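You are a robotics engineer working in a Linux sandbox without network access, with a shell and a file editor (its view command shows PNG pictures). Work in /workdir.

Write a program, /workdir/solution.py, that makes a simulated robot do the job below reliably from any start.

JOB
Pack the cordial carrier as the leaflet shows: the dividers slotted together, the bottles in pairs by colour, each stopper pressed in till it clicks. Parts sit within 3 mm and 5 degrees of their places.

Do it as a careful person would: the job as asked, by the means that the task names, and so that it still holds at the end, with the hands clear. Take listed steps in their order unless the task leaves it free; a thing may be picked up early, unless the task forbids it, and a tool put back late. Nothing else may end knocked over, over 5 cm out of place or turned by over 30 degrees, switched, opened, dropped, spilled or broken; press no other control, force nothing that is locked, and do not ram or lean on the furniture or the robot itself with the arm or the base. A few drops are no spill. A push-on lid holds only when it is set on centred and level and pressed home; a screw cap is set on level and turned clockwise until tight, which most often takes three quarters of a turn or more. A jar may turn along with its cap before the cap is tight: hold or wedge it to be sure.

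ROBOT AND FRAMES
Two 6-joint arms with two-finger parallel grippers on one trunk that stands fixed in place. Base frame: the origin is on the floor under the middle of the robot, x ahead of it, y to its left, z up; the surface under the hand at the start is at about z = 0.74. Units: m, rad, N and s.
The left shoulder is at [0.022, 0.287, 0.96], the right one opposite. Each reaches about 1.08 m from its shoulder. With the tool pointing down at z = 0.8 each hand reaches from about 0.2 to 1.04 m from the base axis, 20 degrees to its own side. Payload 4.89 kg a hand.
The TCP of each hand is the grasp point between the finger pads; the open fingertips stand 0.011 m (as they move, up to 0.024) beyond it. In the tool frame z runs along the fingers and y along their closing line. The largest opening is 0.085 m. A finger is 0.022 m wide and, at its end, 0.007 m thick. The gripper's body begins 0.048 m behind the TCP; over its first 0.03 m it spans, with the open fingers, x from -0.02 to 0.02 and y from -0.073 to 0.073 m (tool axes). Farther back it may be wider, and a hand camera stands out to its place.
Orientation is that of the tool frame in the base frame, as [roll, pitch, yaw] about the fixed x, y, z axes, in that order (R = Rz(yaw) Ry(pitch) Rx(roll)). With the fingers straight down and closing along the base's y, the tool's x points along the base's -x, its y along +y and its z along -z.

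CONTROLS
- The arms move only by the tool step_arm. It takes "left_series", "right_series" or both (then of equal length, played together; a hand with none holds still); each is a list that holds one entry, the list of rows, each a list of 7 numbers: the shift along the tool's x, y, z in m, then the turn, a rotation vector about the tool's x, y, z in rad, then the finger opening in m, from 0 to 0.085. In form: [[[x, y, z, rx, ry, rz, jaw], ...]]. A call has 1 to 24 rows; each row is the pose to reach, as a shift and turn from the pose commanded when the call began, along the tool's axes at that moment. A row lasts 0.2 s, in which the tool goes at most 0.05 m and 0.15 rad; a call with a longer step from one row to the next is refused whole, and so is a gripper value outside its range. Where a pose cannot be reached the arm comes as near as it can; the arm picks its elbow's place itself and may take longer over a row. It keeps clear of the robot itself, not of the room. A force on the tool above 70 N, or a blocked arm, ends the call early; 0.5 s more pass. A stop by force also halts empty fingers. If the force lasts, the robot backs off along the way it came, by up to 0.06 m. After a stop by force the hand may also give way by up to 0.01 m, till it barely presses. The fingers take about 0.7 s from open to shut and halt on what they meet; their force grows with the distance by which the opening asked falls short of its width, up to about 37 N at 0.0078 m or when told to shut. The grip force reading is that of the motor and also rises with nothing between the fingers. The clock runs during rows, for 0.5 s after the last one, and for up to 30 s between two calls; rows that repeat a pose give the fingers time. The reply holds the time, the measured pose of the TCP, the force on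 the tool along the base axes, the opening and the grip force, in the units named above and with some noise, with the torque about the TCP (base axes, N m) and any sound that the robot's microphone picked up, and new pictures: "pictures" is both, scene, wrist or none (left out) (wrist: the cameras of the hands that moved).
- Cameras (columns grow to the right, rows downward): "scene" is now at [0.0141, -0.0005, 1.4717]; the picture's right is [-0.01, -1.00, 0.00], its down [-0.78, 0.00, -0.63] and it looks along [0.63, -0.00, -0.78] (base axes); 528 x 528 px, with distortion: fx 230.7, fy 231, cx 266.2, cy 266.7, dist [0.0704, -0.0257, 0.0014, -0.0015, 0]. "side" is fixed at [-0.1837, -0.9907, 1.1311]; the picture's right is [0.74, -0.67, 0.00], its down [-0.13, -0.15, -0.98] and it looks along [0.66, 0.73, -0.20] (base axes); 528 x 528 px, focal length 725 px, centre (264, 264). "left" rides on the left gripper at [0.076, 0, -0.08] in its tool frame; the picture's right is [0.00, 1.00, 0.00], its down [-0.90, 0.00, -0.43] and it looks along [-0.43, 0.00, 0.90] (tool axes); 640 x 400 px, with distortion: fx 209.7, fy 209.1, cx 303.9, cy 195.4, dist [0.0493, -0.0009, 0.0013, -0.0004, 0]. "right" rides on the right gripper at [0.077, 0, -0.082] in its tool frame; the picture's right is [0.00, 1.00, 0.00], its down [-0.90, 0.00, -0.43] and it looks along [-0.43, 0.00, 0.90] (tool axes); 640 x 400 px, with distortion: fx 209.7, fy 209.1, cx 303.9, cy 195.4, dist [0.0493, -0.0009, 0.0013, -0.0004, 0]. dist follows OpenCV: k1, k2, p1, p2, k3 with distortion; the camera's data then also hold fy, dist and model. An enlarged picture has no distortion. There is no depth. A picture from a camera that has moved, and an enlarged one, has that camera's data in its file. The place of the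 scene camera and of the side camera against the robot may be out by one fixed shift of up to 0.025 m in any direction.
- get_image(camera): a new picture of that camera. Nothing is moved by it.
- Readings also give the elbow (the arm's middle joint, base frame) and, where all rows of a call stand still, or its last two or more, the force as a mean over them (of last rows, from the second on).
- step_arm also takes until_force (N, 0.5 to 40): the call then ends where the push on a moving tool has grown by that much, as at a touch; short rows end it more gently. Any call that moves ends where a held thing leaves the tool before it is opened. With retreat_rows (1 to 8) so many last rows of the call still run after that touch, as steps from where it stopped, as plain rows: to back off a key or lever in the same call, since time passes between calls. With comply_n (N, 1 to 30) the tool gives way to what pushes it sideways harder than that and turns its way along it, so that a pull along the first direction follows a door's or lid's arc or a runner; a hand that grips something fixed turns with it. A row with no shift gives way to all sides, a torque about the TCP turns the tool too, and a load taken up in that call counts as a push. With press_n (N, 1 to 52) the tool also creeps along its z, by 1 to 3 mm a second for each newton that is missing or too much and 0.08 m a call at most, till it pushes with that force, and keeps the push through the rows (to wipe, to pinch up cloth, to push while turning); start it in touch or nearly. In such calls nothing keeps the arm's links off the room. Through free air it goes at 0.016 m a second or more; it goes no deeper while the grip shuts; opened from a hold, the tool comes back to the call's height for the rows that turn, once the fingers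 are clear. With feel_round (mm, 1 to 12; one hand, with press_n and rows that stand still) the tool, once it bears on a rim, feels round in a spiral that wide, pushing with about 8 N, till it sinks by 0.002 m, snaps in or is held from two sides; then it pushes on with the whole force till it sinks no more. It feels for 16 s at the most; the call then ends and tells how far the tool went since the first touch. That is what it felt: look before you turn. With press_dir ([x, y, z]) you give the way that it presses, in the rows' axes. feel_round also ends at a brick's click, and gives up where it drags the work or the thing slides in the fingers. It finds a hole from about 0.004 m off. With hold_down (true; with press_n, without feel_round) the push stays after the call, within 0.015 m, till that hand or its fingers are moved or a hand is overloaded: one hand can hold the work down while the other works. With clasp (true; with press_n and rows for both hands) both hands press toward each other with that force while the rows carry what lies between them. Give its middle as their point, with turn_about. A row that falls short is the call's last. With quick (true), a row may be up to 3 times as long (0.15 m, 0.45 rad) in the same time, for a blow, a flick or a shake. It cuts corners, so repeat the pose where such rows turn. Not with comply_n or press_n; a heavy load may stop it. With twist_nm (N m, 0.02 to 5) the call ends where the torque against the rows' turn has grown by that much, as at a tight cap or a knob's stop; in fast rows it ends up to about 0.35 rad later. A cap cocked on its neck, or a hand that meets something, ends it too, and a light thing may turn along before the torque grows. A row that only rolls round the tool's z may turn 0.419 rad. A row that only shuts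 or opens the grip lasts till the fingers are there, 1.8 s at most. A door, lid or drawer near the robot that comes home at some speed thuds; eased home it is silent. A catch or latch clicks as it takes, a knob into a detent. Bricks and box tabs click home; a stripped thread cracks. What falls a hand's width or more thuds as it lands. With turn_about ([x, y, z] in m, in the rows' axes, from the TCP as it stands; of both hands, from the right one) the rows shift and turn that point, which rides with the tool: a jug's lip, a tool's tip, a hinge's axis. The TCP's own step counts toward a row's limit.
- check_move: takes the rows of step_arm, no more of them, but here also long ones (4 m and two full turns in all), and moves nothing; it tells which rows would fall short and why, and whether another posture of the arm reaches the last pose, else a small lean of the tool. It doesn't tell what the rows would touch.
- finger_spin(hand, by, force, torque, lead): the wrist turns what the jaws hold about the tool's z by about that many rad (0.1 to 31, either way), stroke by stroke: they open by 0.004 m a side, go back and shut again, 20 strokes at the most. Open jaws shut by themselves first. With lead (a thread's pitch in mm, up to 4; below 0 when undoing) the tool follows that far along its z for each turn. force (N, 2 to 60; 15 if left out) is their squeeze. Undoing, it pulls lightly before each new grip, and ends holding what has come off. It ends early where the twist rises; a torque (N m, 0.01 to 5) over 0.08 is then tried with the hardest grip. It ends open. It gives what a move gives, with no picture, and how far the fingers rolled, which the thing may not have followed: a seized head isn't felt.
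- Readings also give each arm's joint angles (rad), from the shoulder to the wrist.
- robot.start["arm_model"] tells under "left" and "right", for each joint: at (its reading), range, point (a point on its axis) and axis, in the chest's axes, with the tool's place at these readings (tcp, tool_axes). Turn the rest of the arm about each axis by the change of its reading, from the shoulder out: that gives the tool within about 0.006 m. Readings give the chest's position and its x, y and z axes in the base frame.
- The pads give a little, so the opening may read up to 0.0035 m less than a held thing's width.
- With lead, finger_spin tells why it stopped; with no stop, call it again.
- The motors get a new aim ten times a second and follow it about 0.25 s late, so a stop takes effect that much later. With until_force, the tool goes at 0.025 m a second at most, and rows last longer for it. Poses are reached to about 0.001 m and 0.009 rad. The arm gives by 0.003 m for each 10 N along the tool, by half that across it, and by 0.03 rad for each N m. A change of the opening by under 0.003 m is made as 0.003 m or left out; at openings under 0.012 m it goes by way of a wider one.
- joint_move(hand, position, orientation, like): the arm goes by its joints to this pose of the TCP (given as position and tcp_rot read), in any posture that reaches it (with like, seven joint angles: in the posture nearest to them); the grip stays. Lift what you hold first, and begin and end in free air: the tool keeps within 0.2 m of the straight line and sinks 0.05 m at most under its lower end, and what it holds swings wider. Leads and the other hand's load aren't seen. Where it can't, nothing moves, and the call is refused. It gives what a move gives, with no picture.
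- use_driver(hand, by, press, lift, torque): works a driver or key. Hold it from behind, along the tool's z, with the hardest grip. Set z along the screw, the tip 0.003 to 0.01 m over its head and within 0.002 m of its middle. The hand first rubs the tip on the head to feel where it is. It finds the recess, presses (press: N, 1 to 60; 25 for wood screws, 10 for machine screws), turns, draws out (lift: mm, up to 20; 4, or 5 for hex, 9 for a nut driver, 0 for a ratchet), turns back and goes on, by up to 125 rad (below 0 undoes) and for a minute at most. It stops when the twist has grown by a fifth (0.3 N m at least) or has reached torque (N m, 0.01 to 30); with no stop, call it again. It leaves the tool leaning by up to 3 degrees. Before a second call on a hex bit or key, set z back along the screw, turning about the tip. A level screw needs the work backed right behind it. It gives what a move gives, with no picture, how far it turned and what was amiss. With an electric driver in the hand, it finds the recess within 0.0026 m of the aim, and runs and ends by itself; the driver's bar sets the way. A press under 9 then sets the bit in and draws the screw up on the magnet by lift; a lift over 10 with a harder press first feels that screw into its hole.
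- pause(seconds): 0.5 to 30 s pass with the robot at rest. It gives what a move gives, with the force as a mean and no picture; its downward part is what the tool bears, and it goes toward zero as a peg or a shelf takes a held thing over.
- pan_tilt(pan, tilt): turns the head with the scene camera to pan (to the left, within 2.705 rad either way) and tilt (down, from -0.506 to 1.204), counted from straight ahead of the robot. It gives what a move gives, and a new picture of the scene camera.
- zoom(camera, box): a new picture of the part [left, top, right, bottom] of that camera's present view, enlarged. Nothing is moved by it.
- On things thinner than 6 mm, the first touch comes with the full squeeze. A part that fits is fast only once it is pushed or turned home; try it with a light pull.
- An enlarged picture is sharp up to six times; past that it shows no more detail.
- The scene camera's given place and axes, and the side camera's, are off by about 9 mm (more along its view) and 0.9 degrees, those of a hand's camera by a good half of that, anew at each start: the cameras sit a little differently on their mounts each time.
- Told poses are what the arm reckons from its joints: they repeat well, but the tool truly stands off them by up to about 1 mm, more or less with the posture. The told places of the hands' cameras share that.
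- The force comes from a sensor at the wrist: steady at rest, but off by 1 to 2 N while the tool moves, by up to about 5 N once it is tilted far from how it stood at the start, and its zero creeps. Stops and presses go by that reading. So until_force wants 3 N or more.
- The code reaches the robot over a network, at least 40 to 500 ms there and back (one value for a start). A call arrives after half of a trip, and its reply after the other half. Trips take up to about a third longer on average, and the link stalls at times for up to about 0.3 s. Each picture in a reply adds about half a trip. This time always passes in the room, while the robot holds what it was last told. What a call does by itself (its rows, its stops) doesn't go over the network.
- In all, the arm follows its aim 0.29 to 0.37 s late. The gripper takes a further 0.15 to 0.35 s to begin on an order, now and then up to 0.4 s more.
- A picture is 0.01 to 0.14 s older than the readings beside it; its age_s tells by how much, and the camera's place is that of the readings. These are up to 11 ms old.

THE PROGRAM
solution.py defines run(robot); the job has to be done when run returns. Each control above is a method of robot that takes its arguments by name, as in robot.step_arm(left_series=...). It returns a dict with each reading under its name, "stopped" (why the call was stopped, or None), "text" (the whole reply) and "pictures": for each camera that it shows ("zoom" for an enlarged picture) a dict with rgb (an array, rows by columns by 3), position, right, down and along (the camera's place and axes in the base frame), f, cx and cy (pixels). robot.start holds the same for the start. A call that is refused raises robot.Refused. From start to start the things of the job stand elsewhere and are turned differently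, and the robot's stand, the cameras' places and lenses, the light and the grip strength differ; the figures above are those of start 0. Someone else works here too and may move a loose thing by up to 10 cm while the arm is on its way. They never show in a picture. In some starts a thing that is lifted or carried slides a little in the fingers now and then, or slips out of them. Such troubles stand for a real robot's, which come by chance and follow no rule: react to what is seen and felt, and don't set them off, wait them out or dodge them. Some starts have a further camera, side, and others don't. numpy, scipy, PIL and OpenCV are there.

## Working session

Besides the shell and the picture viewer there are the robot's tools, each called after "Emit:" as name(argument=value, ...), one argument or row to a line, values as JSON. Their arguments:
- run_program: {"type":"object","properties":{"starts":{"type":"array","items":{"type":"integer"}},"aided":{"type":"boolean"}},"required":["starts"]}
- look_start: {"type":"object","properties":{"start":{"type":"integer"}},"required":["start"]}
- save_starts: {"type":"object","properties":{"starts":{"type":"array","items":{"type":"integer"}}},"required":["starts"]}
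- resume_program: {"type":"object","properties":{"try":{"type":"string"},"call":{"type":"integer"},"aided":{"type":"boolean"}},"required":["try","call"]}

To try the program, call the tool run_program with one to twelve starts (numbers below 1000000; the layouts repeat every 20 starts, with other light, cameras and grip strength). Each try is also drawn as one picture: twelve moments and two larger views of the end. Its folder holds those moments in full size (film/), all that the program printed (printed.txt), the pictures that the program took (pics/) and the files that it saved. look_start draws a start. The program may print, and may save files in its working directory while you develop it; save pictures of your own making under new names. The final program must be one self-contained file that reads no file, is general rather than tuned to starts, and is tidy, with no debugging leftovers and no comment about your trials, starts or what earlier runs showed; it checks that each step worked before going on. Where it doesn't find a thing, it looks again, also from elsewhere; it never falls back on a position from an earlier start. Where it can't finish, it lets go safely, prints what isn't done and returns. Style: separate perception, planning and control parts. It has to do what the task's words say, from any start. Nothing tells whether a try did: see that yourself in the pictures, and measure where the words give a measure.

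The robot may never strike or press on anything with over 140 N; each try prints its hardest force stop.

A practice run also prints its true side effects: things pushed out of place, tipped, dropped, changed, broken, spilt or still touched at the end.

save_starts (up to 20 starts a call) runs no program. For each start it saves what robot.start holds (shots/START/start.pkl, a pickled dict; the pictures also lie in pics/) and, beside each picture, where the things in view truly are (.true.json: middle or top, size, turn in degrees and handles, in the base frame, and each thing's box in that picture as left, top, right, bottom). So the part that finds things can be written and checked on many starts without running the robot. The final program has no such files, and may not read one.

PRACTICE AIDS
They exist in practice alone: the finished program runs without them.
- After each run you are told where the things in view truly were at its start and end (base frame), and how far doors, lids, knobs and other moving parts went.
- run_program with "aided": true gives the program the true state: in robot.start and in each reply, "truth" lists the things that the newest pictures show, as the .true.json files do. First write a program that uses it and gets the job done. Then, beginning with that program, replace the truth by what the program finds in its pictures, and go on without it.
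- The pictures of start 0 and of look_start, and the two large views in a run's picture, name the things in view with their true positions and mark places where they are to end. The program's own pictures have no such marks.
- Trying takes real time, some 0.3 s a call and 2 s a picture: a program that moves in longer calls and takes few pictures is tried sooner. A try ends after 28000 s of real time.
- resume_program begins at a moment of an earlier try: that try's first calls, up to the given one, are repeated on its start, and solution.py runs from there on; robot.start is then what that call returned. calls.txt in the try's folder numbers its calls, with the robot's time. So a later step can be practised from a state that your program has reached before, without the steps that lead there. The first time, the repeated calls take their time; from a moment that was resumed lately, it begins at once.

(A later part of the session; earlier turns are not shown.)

```bash
cd /workdir; ls; ls src dev; wc -l src/*; cat src/a_geometry.py src/b_models.py
```

```text
__pycache__
dev
pics
runs
shots
solution.py
src
start0
tt.py
dev:
S.pkl
c1.py
c2.py
cams.pkl
col.py
collect.py
data.py
last.sh
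lib.py
m0r.npy
mont.py
p1.py
show.py
t1.py
t2.py
t3.py
t4.py
t5.py
t6.py
t7.py
t8.py
whole.py
x_base.py
x_vis.py

src:
a_geometry.py
b_models.py
c_perception.py
d_planning.py
  142 src/a_geometry.py
  201 src/b_models.py
  418 src/c_perception.py
  311 src/d_planning.py
 1072 total
"""Packs the cordial carrier as its leaflet shows.

Two short dividers and the handle are slotted in, then the bottles in pairs by
colour, then each stopper is pressed in till it clicks.

The file has these parts: geometry, models of the things, perception, planning,
control, and the job that ties them together. Poses are 4x4 matrices in the base
frame, in metres; the sizes of things are written in millimetres.
"""
import itertools
from dataclasses import dataclass, field, replace

import cv2
import numpy as np
from scipy.ndimage import maximum_filter, maximum_filter1d
from scipy.spatial import ConvexHull
from scipy.spatial.transform import Rotation

MM = 1e-3
DEG = np.pi / 180


# ------------------------------------------------------------------ geometry

def frame(position=(0, 0, 0), yaw=0.0, pitch=0.0, roll=0.0):
    """The pose with this position and the turn Rz(yaw) Ry(pitch) Rx(roll); takes arrays too."""
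    position = np.asarray(position, float)
    pose = np.zeros(np.broadcast(position[..., 0], yaw, pitch, roll).shape + (4, 4))
    cy, sy, cp, sp, cr, sr = (f(a) for a in (yaw, pitch, roll) for f in (np.cos, np.sin))
    rows = ((cy * cp, cy * sp * sr - sy * cr, cy * sp * cr + sy * sr),
            (sy * cp, sy * sp * sr + cy * cr, sy * sp * cr - cy * sr),
            (-sp, cp * sr, cp * cr))
    for i, j in itertools.product(range(3), repeat=2):
        pose[..., i, j] = rows[i][j]
    pose[..., :3, 3] = position
    pose[..., 3, 3] = 1
    return pose


def angles(pose):
    """Yaw, pitch and roll of a pose, as frame() takes them."""
    return np.stack([np.arctan2(pose[..., 1, 0], pose[..., 0, 0]),
                     np.arcsin(np.clip(-pose[..., 2, 0], -1, 1)),
                     np.arctan2(pose[..., 2, 1], pose[..., 2, 2])], -1)


def twist(shift, turn):
    """The pose with this shift and this rotation vector."""
    pose = frame(shift)
    pose[:3, :3] = Rotation.from_rotvec(turn).as_matrix()
    return pose


def shifted(pose, by):
    moved = pose.copy()
    moved[..., :3, 3] += by
    return moved


def raised(pose, by):
    return shifted(pose, (0, 0, by))


def inverse(pose):
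    return np.linalg.inv(pose)


def transform(pose, points):
    """Points given in the frame of a pose, or of each of many, in the outer frame."""
    points = np.asarray(points, float)
    origin = pose[..., :3, 3] if points.ndim == 1 else pose[..., None, :3, 3]
    return points @ np.swapaxes(pose[..., :3, :3], -1, -2) + origin


def length(vectors):
    return np.linalg.norm(vectors, axis=-1)


def unit(vectors):
    return vectors / np.maximum(length(vectors)[..., None], 1e-12)


def wrap(angle):
    return (angle + np.pi) % (2 * np.pi) - np.pi


def tilt(pose):
    """The angle between a pose's z axis and the vertical."""
    return np.arccos(np.clip(pose[..., 2, 2], -1, 1))


def levelled(pose):
    """The pose turned about its own z till its y axis is level."""
    return frame(pose[:3, 3], np.arctan2(pose[1, 2], pose[0, 2]), tilt(pose))


def grid(*axes):
    """Every combination of the given values, one to a row."""
    return np.array(list(itertools.product(*axes)), float)


COMPASS = unit(np.delete(grid(*[(-1, 0, 1)] * 3), 13, 0))


class Solid:
    """A convex body, given by its corners in millimetres."""

    def __init__(self, corners):
        self.corners = np.asarray(corners, float) * MM
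        bevels = np.c_[COMPASS, -(self.corners @ COMPASS.T).max(0)]
        self.planes = np.unique(np.r_[ConvexHull(self.corners).equations, bevels].round(6), axis=0)
        self.middle = (self.corners.min(0) + self.corners.max(0)) / 2
        self.radius = length(self.corners - self.middle).max()

    def distance(self, points):
        """How far points are outside the body at least; below zero inside it."""
        return (points @ self.planes[:, :3].T + self.planes[:, 3]).max(-1)

    def blocks(self, eye, points):
        """Whether the body stands between the eye and each of the points."""
        start = self.planes[:, :3] @ eye + self.planes[:, 3]
        slope = (points - eye) @ self.planes[:, :3].T
        cross = -start / np.where(slope == 0, 1e-12, slope)
        enter = np.where(slope < 0, cross, 0).max(-1)
        leave = np.where(slope >= 0, cross, 1).min(-1)
        return (np.minimum(leave, 1) - enter) * length(points - eye) > 0.3 * MM


def box(xs, ys, zs):
    return Solid(grid(xs, ys, zs))


def plate(*profile):
    """A 6 mm board in the x-z plane, symmetric about z; the profile lists (half width, height)."""
    return Solid([(side * x, y, z) for x, z in profile for side in (-1, 1) for y in (-3, 3)])


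def lathe(*profile, sides=32):
    """A body of revolution about z; the profile lists (radius, height)."""
    around = np.arange(sides) * 2 * np.pi / sides
    return Solid([(r * np.cos(a), r * np.sin(a), z) for r, z in profile for a in around])


# -------------------------------------------------------------------- models

def band(value, low, high, soft):
    """One between low and high, fading to zero outside them."""
    return np.clip(np.minimum(value - low, high - value) / (2 * soft) + 0.5, 0, 1)


@dataclass(frozen=True)
class Colour:
    """A range of hue (degrees) and chroma, in a picture balanced so that the mat is grey."""
    hue: tuple
    chroma: tuple

    def __call__(self, rgb):
        total = rgb.sum(-1) + 30
        warm = (rgb[..., 0] - rgb[..., 1]) / total
        sallow = (rgb[..., 1] - rgb[..., 2]) / total
        return (band(np.arctan2(sallow, warm) / DEG, *self.hue, 3)
                * band(np.hypot(warm, sallow), *self.chroma, 0.015))


ANY = Colour((-360, 360), (-1, 9))
GREY = Colour((-360, 360), (-1, 0.06))
WOOD = Colour((12, 54), (0.07, 0.36))
TAN = Colour((28, 56), (0.07, 0.36))
BROWN = Colour((-14, 28), (0.05, 0.3))
GREEN = Colour((102, 175), (0.06, 1))
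YELLOW = Colour((53, 98), (0.09, 1))
RED = Colour((-10, 17), (0.28, 1))
PURPLE = Colour((-85, -12), (0.06, 1))


@dataclass(eq=False)
class Kind:
    """A sort of thing. Its frame has the origin at the foot and z up when the thing is packed."""
    name: str
    looks: tuple            # (solid, colour) pairs whose outlines show in a picture
    bulk: tuple             # solids that take up room
    rests: tuple = (0,)     # tilts in degrees at which it comes to rest
    round: bool = False
    glass: tuple = ()       # solids that show by their outlines alone

    def __post_init__(self):
        self.corners = np.vstack([solid.corners for solid in self.bulk])
        self.middle = self.looks[0][0].middle
        self.radius = length(self.corners - self.middle).max()
        self.height = self.corners[:, 2].max()


def bottle(name, colour):
    cordial = (lathe((21, 3.5), (21, 67), (19.7, 73.5), (10.7, 86)), lathe((8.7, 94), (8.7, 95)))
    glass = (lathe((21, 0), (23, 2.5), (23, 67.5), (21.7, 74), (12.5, 87)),
             lathe((11.8, 112), (11.8, 117), (11, 118)))
    bulk = (lathe((23, 0), (23, 72), (12, 88), sides=12), lathe((12, 88), (12, 118), sides=12))
    return Kind(name, tuple((solid, colour) for solid in cordial), bulk, (0, 90), True, glass)


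TABLE_HEIGHT = 0.74
MAT_THICKNESS = 11 * MM
MAT_SLAB = box((-150, 150), (-400, 400), (-11, 0))
RACK = box((-125, 25), (-370, -280), (0, 18))
STANDS = (box((-85, -15), (-164, -146), (0, 15)), box((-85, -15), (-224, -206), (0, 15)),
          box((76, 94), (-305, -165), (0, 20)))
TABLE = box((-900, 900), (-1200, 1200), (-200, -11))
LEAFLET = Solid([(x, y, z) for y in (-280, 220) for x, z in ((180, -11), (260, 330), (450, 330), (450, -11))])
MAT = Kind("mat", ((MAT_SLAB, GREY),), (MAT_SLAB, RACK, *STANDS))

CARRIER = Kind("carrier", ((box((-62, 62), (-90, 90), (0, 70)), WOOD),),
               (box((-62, -53), (-90, 90), (0, 70)), box((53, 62), (-90, 90), (0, 70)),
                box((-62, 62), (-90, -81), (0, 70)), box((-62, 62), (81, 90), (0, 70)),
                box((-62, 62), (-90, 90), (0, 8))))

SHORT_BOARD = plate((53, 0), (56, 10), (56, 62))
SHORT = Kind("short divider", ((SHORT_BOARD, WOOD),), (SHORT_BOARD,))

HANDLE_BOARDS = (plate((81, 0), (84, 10), (84, 62), (58, 92)), plate((58, 92), (53, 126), (44, 134)))
HANDLE = Kind("handle divider", tuple((board, GREEN) for board in HANDLE_BOARDS), HANDLE_BOARDS)

ELDERFLOWER = bottle("yellow bottle", YELLOW)
ROSEHIP = bottle("red bottle", RED)
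SLOE = bottle("purple bottle", PURPLE)
BOTTLES = (ELDERFLOWER, ROSEHIP, SLOE)

STOPPER = Kind("stopper",
               ((lathe((12.5, 13.5), (12.5, 26), (11, 27.5)), BROWN),
                (lathe((5.9, 0), (7.2, 1.5), (7.2, 13.5)), TAN)),
               (lathe((12.5, 13.5), (12.5, 27.5), sides=16), lathe((7.2, 0), (7.2, 13.5), sides=16)),
               (0, 67, 90, 180), True)


@dataclass(eq=False)
class Thing:
    kind: Kind
    pose: np.ndarray
    score: float = 1.0      # how well the pictures bear it out, from 0 to 1

    @property
    def middle(self):
        return transform(self.pose, self.kind.middle)

    @property
    def solids(self):
        return [(solid, self.pose) for solid in self.kind.bulk]


@dataclass(eq=False)
class Seat:
    """A place in the carrier that the leaflet gives to a thing."""
    name: str
    kind: Kind
    pose: np.ndarray                # in the carrier's frame, or in that of the thing under it
    depth: float                    # how far the thing is guided on its way down
    standoff: tuple = (0, 0, 0)     # shift that keeps it clear of its neighbours till then
    under: "Seat" = None


def leaflet():
    """The steps of the leaflet in their order, each a list of seats."""
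    def at(*position):
        return np.array(position) * MM

    steps = [[Seat(f"{side} short divider", SHORT, frame(at(0, y, 8)), 62 * MM)
              for side, y in (("left", 28), ("right", -28))],
             [Seat("handle divider", HANDLE, frame(at(0, 0, 8), yaw=90 * DEG), 62 * MM)]]
    for kind, y in zip(BOTTLES, (56, 0, -56)):
        steps.append([Seat(f"{row} {kind.name}", kind, frame(at(x, y, 8)), 62 * MM, at(x / 4, 0, 0))
                      for row, x in (("far", 28), ("near", -28))])
    steps.append([Seat(f"stopper of the {seat.name}", STOPPER, frame(at(0, 0, 104.5)), 13.5 * MM, under=seat)
                  for row in zip(*steps[2:]) for seat in row])
    return steps


class World:
    """What is known of the things on the table."""

    def __init__(self):
        self.mat = self.carrier = None
        self.loose = []         # things that have still to be packed
        self.packed = {}        # for each filled seat, its thing's pose in the carrier's frame
        self.clutter = {}       # for each side, solids round other things on the table

    def place_of(self, seat):
        """The pose that a seat's thing is to have."""
        return self.carrier.pose @ (self.packed[seat.under] if seat.under else np.eye(4)) @ seat.pose

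    def thing_in(self, seat):
        return Thing(seat.kind, self.carrier.pose @ self.packed[seat])

    def things(self, without=None):
        return [self.carrier, *(self.thing_in(seat) for seat in self.packed if seat is not without),
                *(thing for thing in self.loose if thing is not without)]

    def solids(self, without=None):
        """Everything that the hand has to keep clear of."""
        if self.carrier is None:
            return []
        return [*self.mat.solids, (TABLE, self.mat.pose), (LEAFLET, self.mat.pose),
                *((solid, np.eye(4)) for solids in self.clutter.values() for solid in solids),
                *(solid for thing in self.things(without) for solid in thing.solids)]

    def screens(self, thing, without=None):
        """The solids near a thing that may hide part of it."""
        near = [other for other in self.things(without)
                if 1 * MM < length(other.middle - thing.middle) < 0.16 and other is not thing]
        return [(solid, other.pose) for other in near
                for solid in (other.kind.bulk[:1] if other.kind.glass else other.kind.bulk)]

    def levels(self, spot):
        """The heights of the surfaces on which a thing at this spot may rest."""
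        x, y, _ = transform(inverse(self.mat.pose), spot)
        beyond = max(abs(x) - MAT_SLAB.corners[-1, 0], abs(y) - MAT_SLAB.corners[-1, 1])
        heights = [0.0] * int(beyond < 12 * MM) + [-MAT_THICKNESS] * int(beyond > -6 * MM)
        heights += [RACK.corners[-1, 2]] * int(RACK.distance(np.array([x, y, 9 * MM])) < 0)
        return self.mat.pose[2, 3] + np.array(heights)


# The hand's frame is the tool's turned over: z runs from the TCP up to the wrist,
# y along the closing line, and the camera rides on the -x side.
TOOL_FROM_HAND = np.diag([-1.0, 1.0, -1.0, 1.0])
HAND_CAMERA = np.array([-76, 0, 81]) * MM


def fingertip(width):
    """How far the fingertips stand beyond the TCP at an opening."""
    return np.sqrt(0.0575 ** 2 - (width / 2 - 0.0055) ** 2) - 0.033


def finger_solids(width):
    """The fingers and their links, in the hand's frame and a little oversize."""
    face, tip = width / 2 / MM - 0.5, -fingertip(width) / MM - 1.5
    solids = []
    for side in (-1, 1):
        pad = [(x, side * y, z) for x in (-12.5, 12.5)
               for y, z in ((face, tip), (face + 10, tip), (face + 20, tip + 22),
                            (face + 20, tip + 45), (face, tip + 45))]
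        link = [(x, side * y, z) for x in (-20, 20)
                for y, z in ((face + 4, tip + 36), (face + 22, tip + 30), (75, 60), (75, 90), (0, 90), (0, 46))]
        solids += [Solid(pad), Solid(link)]
    return solids
```

```bash
cd /workdir; cat src/c_perception.py
```

```text
# ---------------------------------------------------------------- perception

@dataclass
class Camera:
    """What has been learnt about a camera: where it truly sits, and its colour cast."""
    mount: np.ndarray = field(default_factory=lambda: np.eye(4))
    grey: np.ndarray = field(default_factory=lambda: np.array([0.97, 1.03, 1.0], np.float32))
    drift: np.ndarray = field(default_factory=lambda: np.zeros(3))      # of its arm's reckoning
    grain: float = 0.2 * MM                                             # how exactly it can place an edge


class View:
    """One picture, freed of distortion, with the place from which it was taken."""

    def __init__(self, picture, camera, fingers=()):
        self.camera, self.fingers = camera, list(fingers)
        self.focal = picture["f"]
        self.centre = np.array([picture["cx"], picture["cy"]]) - 0.5
        self.rgb = np.ascontiguousarray(picture["rgb"], np.uint8)
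        if picture.get("dist") is not None:
            ideal = np.array([[self.focal, 0, self.centre[0]], [0, self.focal, self.centre[1]], [0, 0, 1]])
            lens = ideal.copy()
            lens[1, 1] = picture.get("fy", self.focal)
            self.rgb = cv2.undistort(self.rgb, lens, np.asarray(picture["dist"], float), None, ideal)
        self.told = told_pose(picture)
        self.blurred = {}

    @property
    def pose(self):
        return shifted(self.told @ self.camera.mount, -self.camera.drift)

    @property
    def eye(self):
        return self.pose[:3, 3]

    def local(self, points):
        pose = self.pose
        return (points - pose[:3, 3]) @ pose[:3, :3]

    def project(self, points):
        local = self.local(points)
        return local[..., :2] / np.maximum(local[..., 2:], 0.01) * self.focal + self.centre

    def pixel(self, point):
        """The size of a pixel at a point."""
        return max(self.local(point)[2], 0.01) / self.focal

    def sees(self, points, solids=()):
        """Whether points lie in the picture with neither the fingers nor the solids before them."""
        pixels = self.project(points)
        seen = ((pixels > 2) & (pixels < np.array(self.rgb.shape[1::-1]) - 3)).all(-1)
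        for solid, pose in [*self.fingers, *solids]:
            back = inverse(pose)
            seen &= ~solid.blocks(transform(back, self.eye), transform(back, points))
        return seen

    def sample(self, pixels, spacing):
        """The balanced colours at a 2-D array of pixels that lie about this many pixels apart."""
        blur = max(1, round(0.6 * spacing))
        if blur not in self.blurred:
            self.blurred[blur] = cv2.GaussianBlur(self.rgb.astype(np.float32), (0, 0), blur)
        colours = cv2.remap(self.blurred[blur], pixels.astype(np.float32), None, cv2.INTER_LINEAR,
                            borderMode=cv2.BORDER_REPLICATE)
        return colours / self.camera.grey


def told_pose(picture):
    """The pose of the camera as a picture's data give it."""
    left, _, right = np.linalg.svd(np.array([picture["right"], picture["down"], picture["along"]]).T)
    pose = frame(picture["position"])
    pose[:3, :3] = left @ right
    return pose


class Chart:
    """A level patch of the room on which views are laid out as if seen from above."""

    def __init__(self, centre, reach, cell):
        self.centre, self.cell = np.asarray(centre, float), cell
        self.half = np.ceil(np.broadcast_to(reach, 2) / cell).astype(int)
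        self.shape = tuple(2 * self.half[::-1] + 1)
        x, y = np.meshgrid(*(np.arange(-n, n + 1) * cell for n in self.half))
        self.points = self.centre + np.dstack([x, y, np.zeros_like(x)])

    def colours(self, view):
        return view.sample(view.project(self.points), self.cell / view.pixel(self.centre))

    def seen(self, view):
        """One where the view shows the patch, zero outside it and behind the fingers."""
        shown = np.zeros(view.rgb.shape[:2], np.float32)
        shown[2:-2, 2:-2] = 1
        for solid, pose in view.fingers:
            outline = cv2.convexHull(view.project(transform(pose, solid.corners)).astype(np.int32))
            cv2.fillConvexPoly(shown, outline, 0)
        return cv2.remap(shown, view.project(self.points).astype(np.float32), None, cv2.INTER_NEAREST)

    def draw(self, view, solids):
        """Numbers each cell by the solid that covers it in the view, from one; zero for none."""
        eye = view.eye
        labels = np.zeros(self.shape, np.uint8)
        depths = [length(transform(pose, solid.middle) - eye) for solid, pose in solids]
        for index in np.argsort(depths)[::-1]:
            solid, pose = solids[index]
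            rays = transform(pose, solid.corners) - eye
            cast = eye + rays * (self.centre[2] - eye[2]) / np.minimum(rays[:, 2:], -0.01)
            cells = ((cast - self.centre)[:, :2] / self.cell + self.half) * 16
            cv2.fillConvexPoly(labels, cv2.convexHull(cells.astype(np.int32)), int(index) + 1, shift=4)
        return labels


def match(kind, poses, views, reach):
    """Slides each pose sideways, by up to reach, to where the colours suit it best.

    Returns things scored by how much of their outline is filled with their
    colour, less how much of that colour lies around it.
    """
    centre = np.mean([transform(pose, kind.middle) for pose in poses], 0)
    cell = np.clip(kind.radius / 30, 1 * MM, 6 * MM)
    slide = int(np.ceil(reach / cell))
    stencil = Chart(centre, 1.6 * kind.radius + 6 * cell, cell)
    chart = Chart(centre, (stencil.half + slide - 0.5) * cell, cell)
    rim = cv2.getStructuringElement(cv2.MORPH_ELLIPSE, (9, 9))
    sums = np.zeros((len(poses), 4, 2 * slide + 1, 2 * slide + 1), np.float32)
    for view in views:
        rgb, seen = chart.colours(view), chart.seen(view)
        evidence = [(colour(rgb) * seen).astype(np.float32) for _, colour in kind.looks]
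        for index, pose in enumerate(poses):
            labels = stencil.draw(view, [(solid, pose) for solid, _ in kind.looks])
            inside = (labels > 0).astype(np.float32)
            around = cv2.dilate(inside, rim) - inside
            for number, shows in enumerate(evidence, 1):
                sums[index, 0] += cv2.matchTemplate(shows, (labels == number).astype(np.float32), cv2.TM_CCORR)
            sums[index, 1] += cv2.matchTemplate(0.8 * seen + 0.2, inside, cv2.TM_CCORR)
            sums[index, 2] += cv2.matchTemplate(evidence[0], around, cv2.TM_CCORR)
            sums[index, 3] += cv2.matchTemplate(seen, around, cv2.TM_CCORR)
    scores = sums[:, 0] / (sums[:, 1] + 1) - sums[:, 2] / (sums[:, 3] + 1)
    found = []
    for pose, score in zip(poses, scores):
        row, column = np.unravel_index(score.argmax(), score.shape)
        found.append(Thing(kind, shifted(pose, np.array([column - slide, row - slide, 0]) * cell), score.max()))
    return sorted(found, key=lambda thing: -thing.score)


def outline(view, solid, pose):
    """Points spread along a solid's outline in a view, and the outward direction at each."""
    corners = transform(pose, solid.corners)
    pixels = view.project(corners)
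    order = cv2.convexHull(pixels.astype(np.float32), returnPoints=False).ravel()
    after = np.roll(order, -1)
    sides = pixels[after] - pixels[order]
    ends = np.cumsum(length(sides))
    count = int(np.clip(ends[-1] / 5, 24, 120))
    along = (np.arange(count) + 0.5) / count * ends[-1]
    side = np.searchsorted(ends, along)
    share = 1 - (ends[side] - along) / length(sides[side])
    points = corners[order[side]] + share[:, None] * (corners[after[side]] - corners[order[side]])
    return points, unit(sides[side][:, ::-1] * (1, -1))


@dataclass
class Edges:
    """Outline points of a model, with the edges that a picture shows across each of them."""
    points: np.ndarray      # in the base frame
    normals: np.ndarray     # change of a point's offset as it moves, in the base frame
    by_mount: np.ndarray    # change of its offset as the camera shifts and turns on its mount
    grain: np.ndarray       # how exactly an offset can be read
    offsets: np.ndarray     # how far out each edge lies
    strengths: np.ndarray   # how clear each edge is, with the model's colour inside it
    weights: np.ndarray     # the same, lessened where that colour goes on outside

    def support(self, moved, slack=0.0):
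        """The share of the points that lie on an edge once they have moved out by so much."""
        misses = (self.offsets - np.reshape(moved, (-1, 1))) / np.maximum(1.5 * self.grain, slack)[:, None]
        hits = np.minimum(1.5 * self.strengths, 1) * np.exp(-0.5 * misses ** 2)
        return hits.max(1).sum() / (len(hits) + 5)


def find_edges(view, solid, colour, pose, reach, hiding):
    points, outward = outline(view, solid, pose)
    seen = view.sees(points, hiding)
    if not seen.any():
        return None
    points, outward = points[seen], outward[seen]
    local = view.local(points)
    pixel = local[:, 2] / view.focal
    step = max(1.0, reach / np.median(pixel) / 14)
    across = np.arange(-18, 19) * step
    rays = view.project(points)[:, None] + across[:, None] * outward[:, None]
    beside = 1.5 * step * outward[:, None, ::-1] * (1, -1)
    rgb = sum(view.sample(rays + k * beside, step) for k in (-1, 0, 1)) / 3
    shows = colour(rgb)
    change = length(np.gradient(np.sqrt(rgb + 10), axis=1))
    before, here, behind = change[:, 3:-5], change[:, 4:-4], change[:, 5:-3]
    peaks = here >= maximum_filter1d(change, 5, axis=1)[:, 4:-4]
    exact = np.clip((behind - before) / np.maximum(2 * (2 * here - before - behind), 1e-6), -0.5, 0.5)
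    strengths = peaks * here ** 2 / (here ** 2 + 0.2 ** 2) * np.maximum(shows[:, 2:-6], shows[:, :-8])
    weights = strengths * (1 - 0.8 * np.minimum(shows[:, 6:-2], shows[:, 8:]))
    normals = np.c_[outward, -(outward * local[:, :2]).sum(1) / local[:, 2]]
    return Edges(points, normals @ view.pose[:3, :3].T, -np.c_[normals, np.cross(local, normals)],
                 np.maximum(0.8 * pixel, view.camera.grain), (across[4:-4] + exact * step) * pixel[:, None],
                 strengths, weights)


def gather_edges(kind, pose, views, reach, hiding):
    found = []
    looks = kind.looks
    if kind.glass:
        looks = [(solid, ANY) for solid in (*kind.glass, *(solid for solid, _ in looks))]
    for view, (solid, colour) in itertools.product(views, looks):
        own = [(other, pose) for other, _ in kind.looks if other is not solid]
        found.append(find_edges(view, solid, colour, pose, reach, own + list(hiding)))
    found = [vars(edges).values() for edges in found if edges]
    return Edges(*map(np.concatenate, zip(*found))) if found else None


def freedom(shift, turn):
    """How far a pose may be off: millimetres along, and degrees about, each of three axes."""
    return np.r_[np.broadcast_to(shift, 3) * MM, np.broadcast_to(turn, 3) * DEG]


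FIXED = freedom(0, 0)


def refine(thing, views, free, reach, hiding=(), axes=np.eye(3), mount_free=FIXED):
    """Fits a thing's outline to the edges that lie within reach of it in the views.

    free is the freedom of its pose along the given axes. With mount_free the
    camera that took the views is moved on its mount as well. The score of the
    result is the share of its outline that has an edge on it.
    """
    kind, camera = thing.kind, views[0].camera
    pivot, mount, pose = thing.middle, camera.mount, thing.pose
    scale, state = np.r_[free, mount_free], np.zeros(12)
    for reach in np.geomspace(reach, min(reach, 1.2 * MM), 2 + int(reach > 2.5 * MM) + int(reach > 6 * MM)):
        edges = gather_edges(kind, pose, views, reach, hiding)
        if edges is None:
            return Thing(kind, pose, 0.0)
        levers = np.cross(edges.points - transform(pose, kind.middle), edges.normals)
        slopes = np.c_[edges.normals @ axes, levers @ axes, edges.by_mount] * scale
        step = np.zeros(12)
        for width in np.geomspace(reach / 2, reach / 6, 8):
            width = np.maximum(width, edges.grain)[:, None]
            nearness = np.exp(-0.5 * ((edges.offsets - (slopes @ step)[:, None]) / width) ** 2)
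            share = edges.weights * nearness
            share /= (share.sum(1, keepdims=True) + 0.15) * np.minimum(width, 3 * edges.grain[:, None]) ** 2 * 6
            step = np.linalg.solve(slopes.T @ (slopes * share.sum(1)[:, None]) + np.eye(12),
                                   slopes.T @ (share * edges.offsets).sum(1) - state)
        state += step
        shift, turn, mount_shift, mount_turn = (state * scale).reshape(4, 3)
        pose = twist(pivot + axes @ shift, axes @ turn) @ shifted(thing.pose, -pivot)
        camera.mount = mount @ twist(mount_shift, mount_turn)
    return Thing(kind, pose, edges.support(slopes @ step))


def best_fit(guesses, views, free, hiding=(), axes=np.eye(3)):
    """Refines the likeliest of many guesses, each scored by its odds beforehand, and keeps the best."""
    def promise(guess):
        edges = gather_edges(guess.kind, guess.pose, views, 2 * MM, hiding)
        return edges.support(0.0, 0.7 * MM) * guess.score if edges else 0.0

    fits = [(refine(guess, views, free, 2 * MM, hiding, axes), guess.score)
            for guess in sorted(guesses, key=promise)[-5:]]
    return max(fits, key=lambda fit: fit[0].score * fit[1])[0]


def find_in_hand(thing, hand, views, hiding=()):
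    """Where a held thing is, allowing for its having slid down or turned between the fingers."""
    guesses = []
    for sunk, turned in grid(np.r_[2, 1, 0, -1, -2:-34:-2] * MM, np.array([-8, -5, -2, 0, 2, 5, 8]) * DEG):
        if abs(turned) < 3 * DEG or sunk % (4 * MM) < MM:
            pose = raised(hand @ frame(pitch=turned) @ inverse(hand) @ thing.pose, sunk)
            guesses.append(Thing(thing.kind, pose, 1 - 3 * abs(sunk) - 0.6 * abs(turned)))
    return best_fit(guesses, views, freedom((0.7, 0.7, 1.5), (0.5, 1.5, 0.7)), hiding, hand[:3, :3])


def find_again(thing, views, hiding=()):
    """Where a resting thing is now, if it is still within a few millimetres of where it was."""
    steps = np.arange(-3, 4) * 1.5 * MM
    guesses = [Thing(thing.kind, shifted(thing.pose, by), 1 - 5 * length(by))
               for by in grid(steps, steps, [0]) if length(by) < 5 * MM]
    lying = abs(np.sin(tilt(thing.pose))) > 0.1
    return best_fit(guesses, views, freedom((2, 2, 0.4), (lying, lying, 2)), hiding)


def spots(colour, views, chart, size, known=()):
    """Places on a chart, best first, where the views agree on a patch of a colour of about this size."""
    shown, seen = np.zeros(chart.shape), np.full(chart.shape, 0.01)
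    for view in views:
        visible = chart.seen(view)
        shown += colour(chart.colours(view)) * visible * (chart.draw(view, known) == 0)
        seen += visible
    share = shown / seen
    inner = cv2.GaussianBlur(share, (0, 0), size / 4 / chart.cell)
    contrast = inner - cv2.GaussianBlur(share, (0, 0), size / chart.cell)
    peaks = (contrast == maximum_filter(contrast, 2 * int(size / 2 / chart.cell) + 1)) & (contrast > 0.12)
    return chart.points[peaks][np.argsort(-contrast[peaks])]


def resting_poses(kind, spot, levels):
    """The ways in which a thing may rest on each level with its middle over a spot."""
    poses = []
    for level, rest in itertools.product(levels, kind.rests):
        if kind.round:
            headings = (0,) if rest % 180 == 0 else range(0, 360, 20 if kind.radius < 0.03 else 10)
        else:
            headings = range(0, 180, 6)
        for heading in headings:
            pose = frame(yaw=heading * DEG, pitch=rest * DEG)
            offset = spot - transform(pose, kind.middle)
            offset[2] = level - transform(pose, kind.corners)[:, 2].min()
            poses.append(shifted(pose, offset))
    return poses


def come_to_rest(thing, views, hiding=()):
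    """Fits a thing once more, bolt upright if it is nearly so, else with its y axis level."""
    lean = tilt(thing.pose)
    if 9 * DEG < lean < 171 * DEG:
        return replace(thing, pose=levelled(thing.pose))
    upright = frame(yaw=angles(thing.pose)[0], pitch=np.pi * (lean > np.pi / 2))
    guess = Thing(thing.kind, shifted(upright, thing.middle - transform(upright, thing.kind.middle)))
    return refine(guess, views, freedom((2, 2, 1.5), (0, 0, 2)), 2 * MM, hiding)


def recognise(kind, spot, levels, views, reach, hiding=()):
    """The thing of this kind near a spot that the views bear out best, scored by colour and outline."""
    views = [view for view in views if view.sees(spot[None])[0]]
    best = Thing(kind, frame(spot), 0.0)
    if not views:
        return best
    guesses = match(kind, resting_poses(kind, spot, levels), views, reach)
    rivals = []
    for guess in guesses:
        same_rest = [rival for rival in rivals if abs(tilt(rival.pose) - tilt(guess.pose)) < DEG]
        twins = [rival for rival in same_rest if guess.pose[:3, 2] @ rival.pose[:3, 2] > np.cos(50 * DEG)
                 and abs(guess.pose[2, 3] - rival.pose[2, 3]) < MM]
        if guess.score > max(0.25, guesses[0].score - 0.3) and len(same_rest) < 4 and not twins:
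            rivals.append(guess)
    for guess in rivals:
        thing = refine(guess, views, freedom((5, 5, 2), (4, 4, 10)), 5 * MM, hiding)
        thing = come_to_rest(thing, views, hiding)
        thing.score *= max(0.0, fill(thing, views))
        best = max(best, thing, key=lambda thing: thing.score)
    return best


def fill(thing, views):
    """How well a thing's colour fills its outline and stops there."""
    return match(thing.kind, [thing.pose], views, 0)[0].score


def search(kind, views, world, centre, reach):
    """Things of a kind that the views suggest around a place, likeliest first."""
    chart = Chart((*centre[:2], world.mat.pose[2, 3] + min(kind.middle[2], 0.04)), reach, 3 * MM)
    known = [solid for thing in world.things() for solid in thing.solids]
    found = []
    for spot in spots(kind.looks[0][1], views, chart, np.clip(kind.radius * 0.7, 0.025, 0.07), known)[:24]:
        levels = world.levels(spot)
        if kind is not SHORT or levels[0] == world.mat.pose[2, 3]:
            found.append(recognise(kind, spot, levels, views, 0.7 * kind.radius))
    return distinct(found, world.things())


def distinct(things, known):
    """The things, likeliest first, without those that would stand inside a likelier or a known one."""
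    kept = []
    for thing in sorted(things, key=lambda thing: -thing.score):
        gaps = [solid.distance(transform(inverse(pose), thing.middle))
                for other in [*known, *kept] for solid, pose in other.solids]
        if thing.score > 0 and min(gaps) > 6 * MM:
            kept.append(thing)
    return kept


def find_clutter(views, world, centre, reach):
    """Low mounds round whatever else shows in bright colours on the table."""
    level = world.mat.pose[2, 3] - MAT_THICKNESS
    chart = Chart((*centre[:2], level + 10 * MM), reach, 4 * MM)
    known = [solid for thing in world.things() for solid in thing.solids]
    votes = np.zeros(chart.shape)
    for view in views:
        rgb = chart.colours(view)
        vivid = (YELLOW(rgb) + GREEN(rgb) + RED(rgb) + PURPLE(rgb)) * (chart.draw(view, known) == 0)
        votes += (vivid - 0.6) * chart.seen(view)
    count, labels = cv2.connectedComponents(cv2.erode((votes > 0).astype(np.uint8), np.ones((5, 5))))
    mounds = []
    for label in range(1, count):
        points = chart.points[labels == label, :2]
        if len(points) > 150:
            rim = points[ConvexHull(points, qhull_options="QJ").vertices]
            rings = [np.c_[rim + shrink * (points.mean(0) - rim), np.full(len(rim), level + height)]
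                     for shrink, height in ((0, 0), (0, 15 * MM), (0.4, 65 * MM))]
            mounds.append(Solid(np.vstack(rings) / MM))
    return mounds


def find_mat(views):
    """The mat, wherever it lies on the table before the robot."""
    guesses = [frame((0.72, 0, TABLE_HEIGHT + MAT_THICKNESS), yaw) for yaw in np.arange(-30, 31, 5) * DEG]
    rough = match(MAT, guesses, views, 0.3)[0]
    return replace(refine(rough, views, freedom((20, 20, 0), (0, 0, 5)), 15 * MM), score=rough.score)


def find_carrier(views, near, reach):
    """The carrier within reach of a pose, however it is turned by up to 45 degrees."""
    rough = match(CARRIER, near @ frame(yaw=np.arange(-42, 43, 7) * DEG), views, reach)[0]
    return replace(refine(rough, views, freedom((10, 10, 0), (0, 0, 5)), 10 * MM), score=rough.score)


def balance(view, mat):
    """Sets the colour cast of a view's camera from the mat."""
    points = transform(mat.pose, grid(np.linspace(-0.13, 0.13, 30), np.linspace(-0.37, 0.37, 60), [0]))
    rgb = view.sample(view.project(points)[None], 1)[0]
    rgb = rgb[(GREY(rgb) > 0.1) & view.sees(points) & (rgb.min(1) > 30) & (rgb.max(1) < 235)]
    if len(rgb) > 100:
        view.camera.grey = view.camera.grey * np.median(rgb / rgb.mean(1, keepdims=True), 0)
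```

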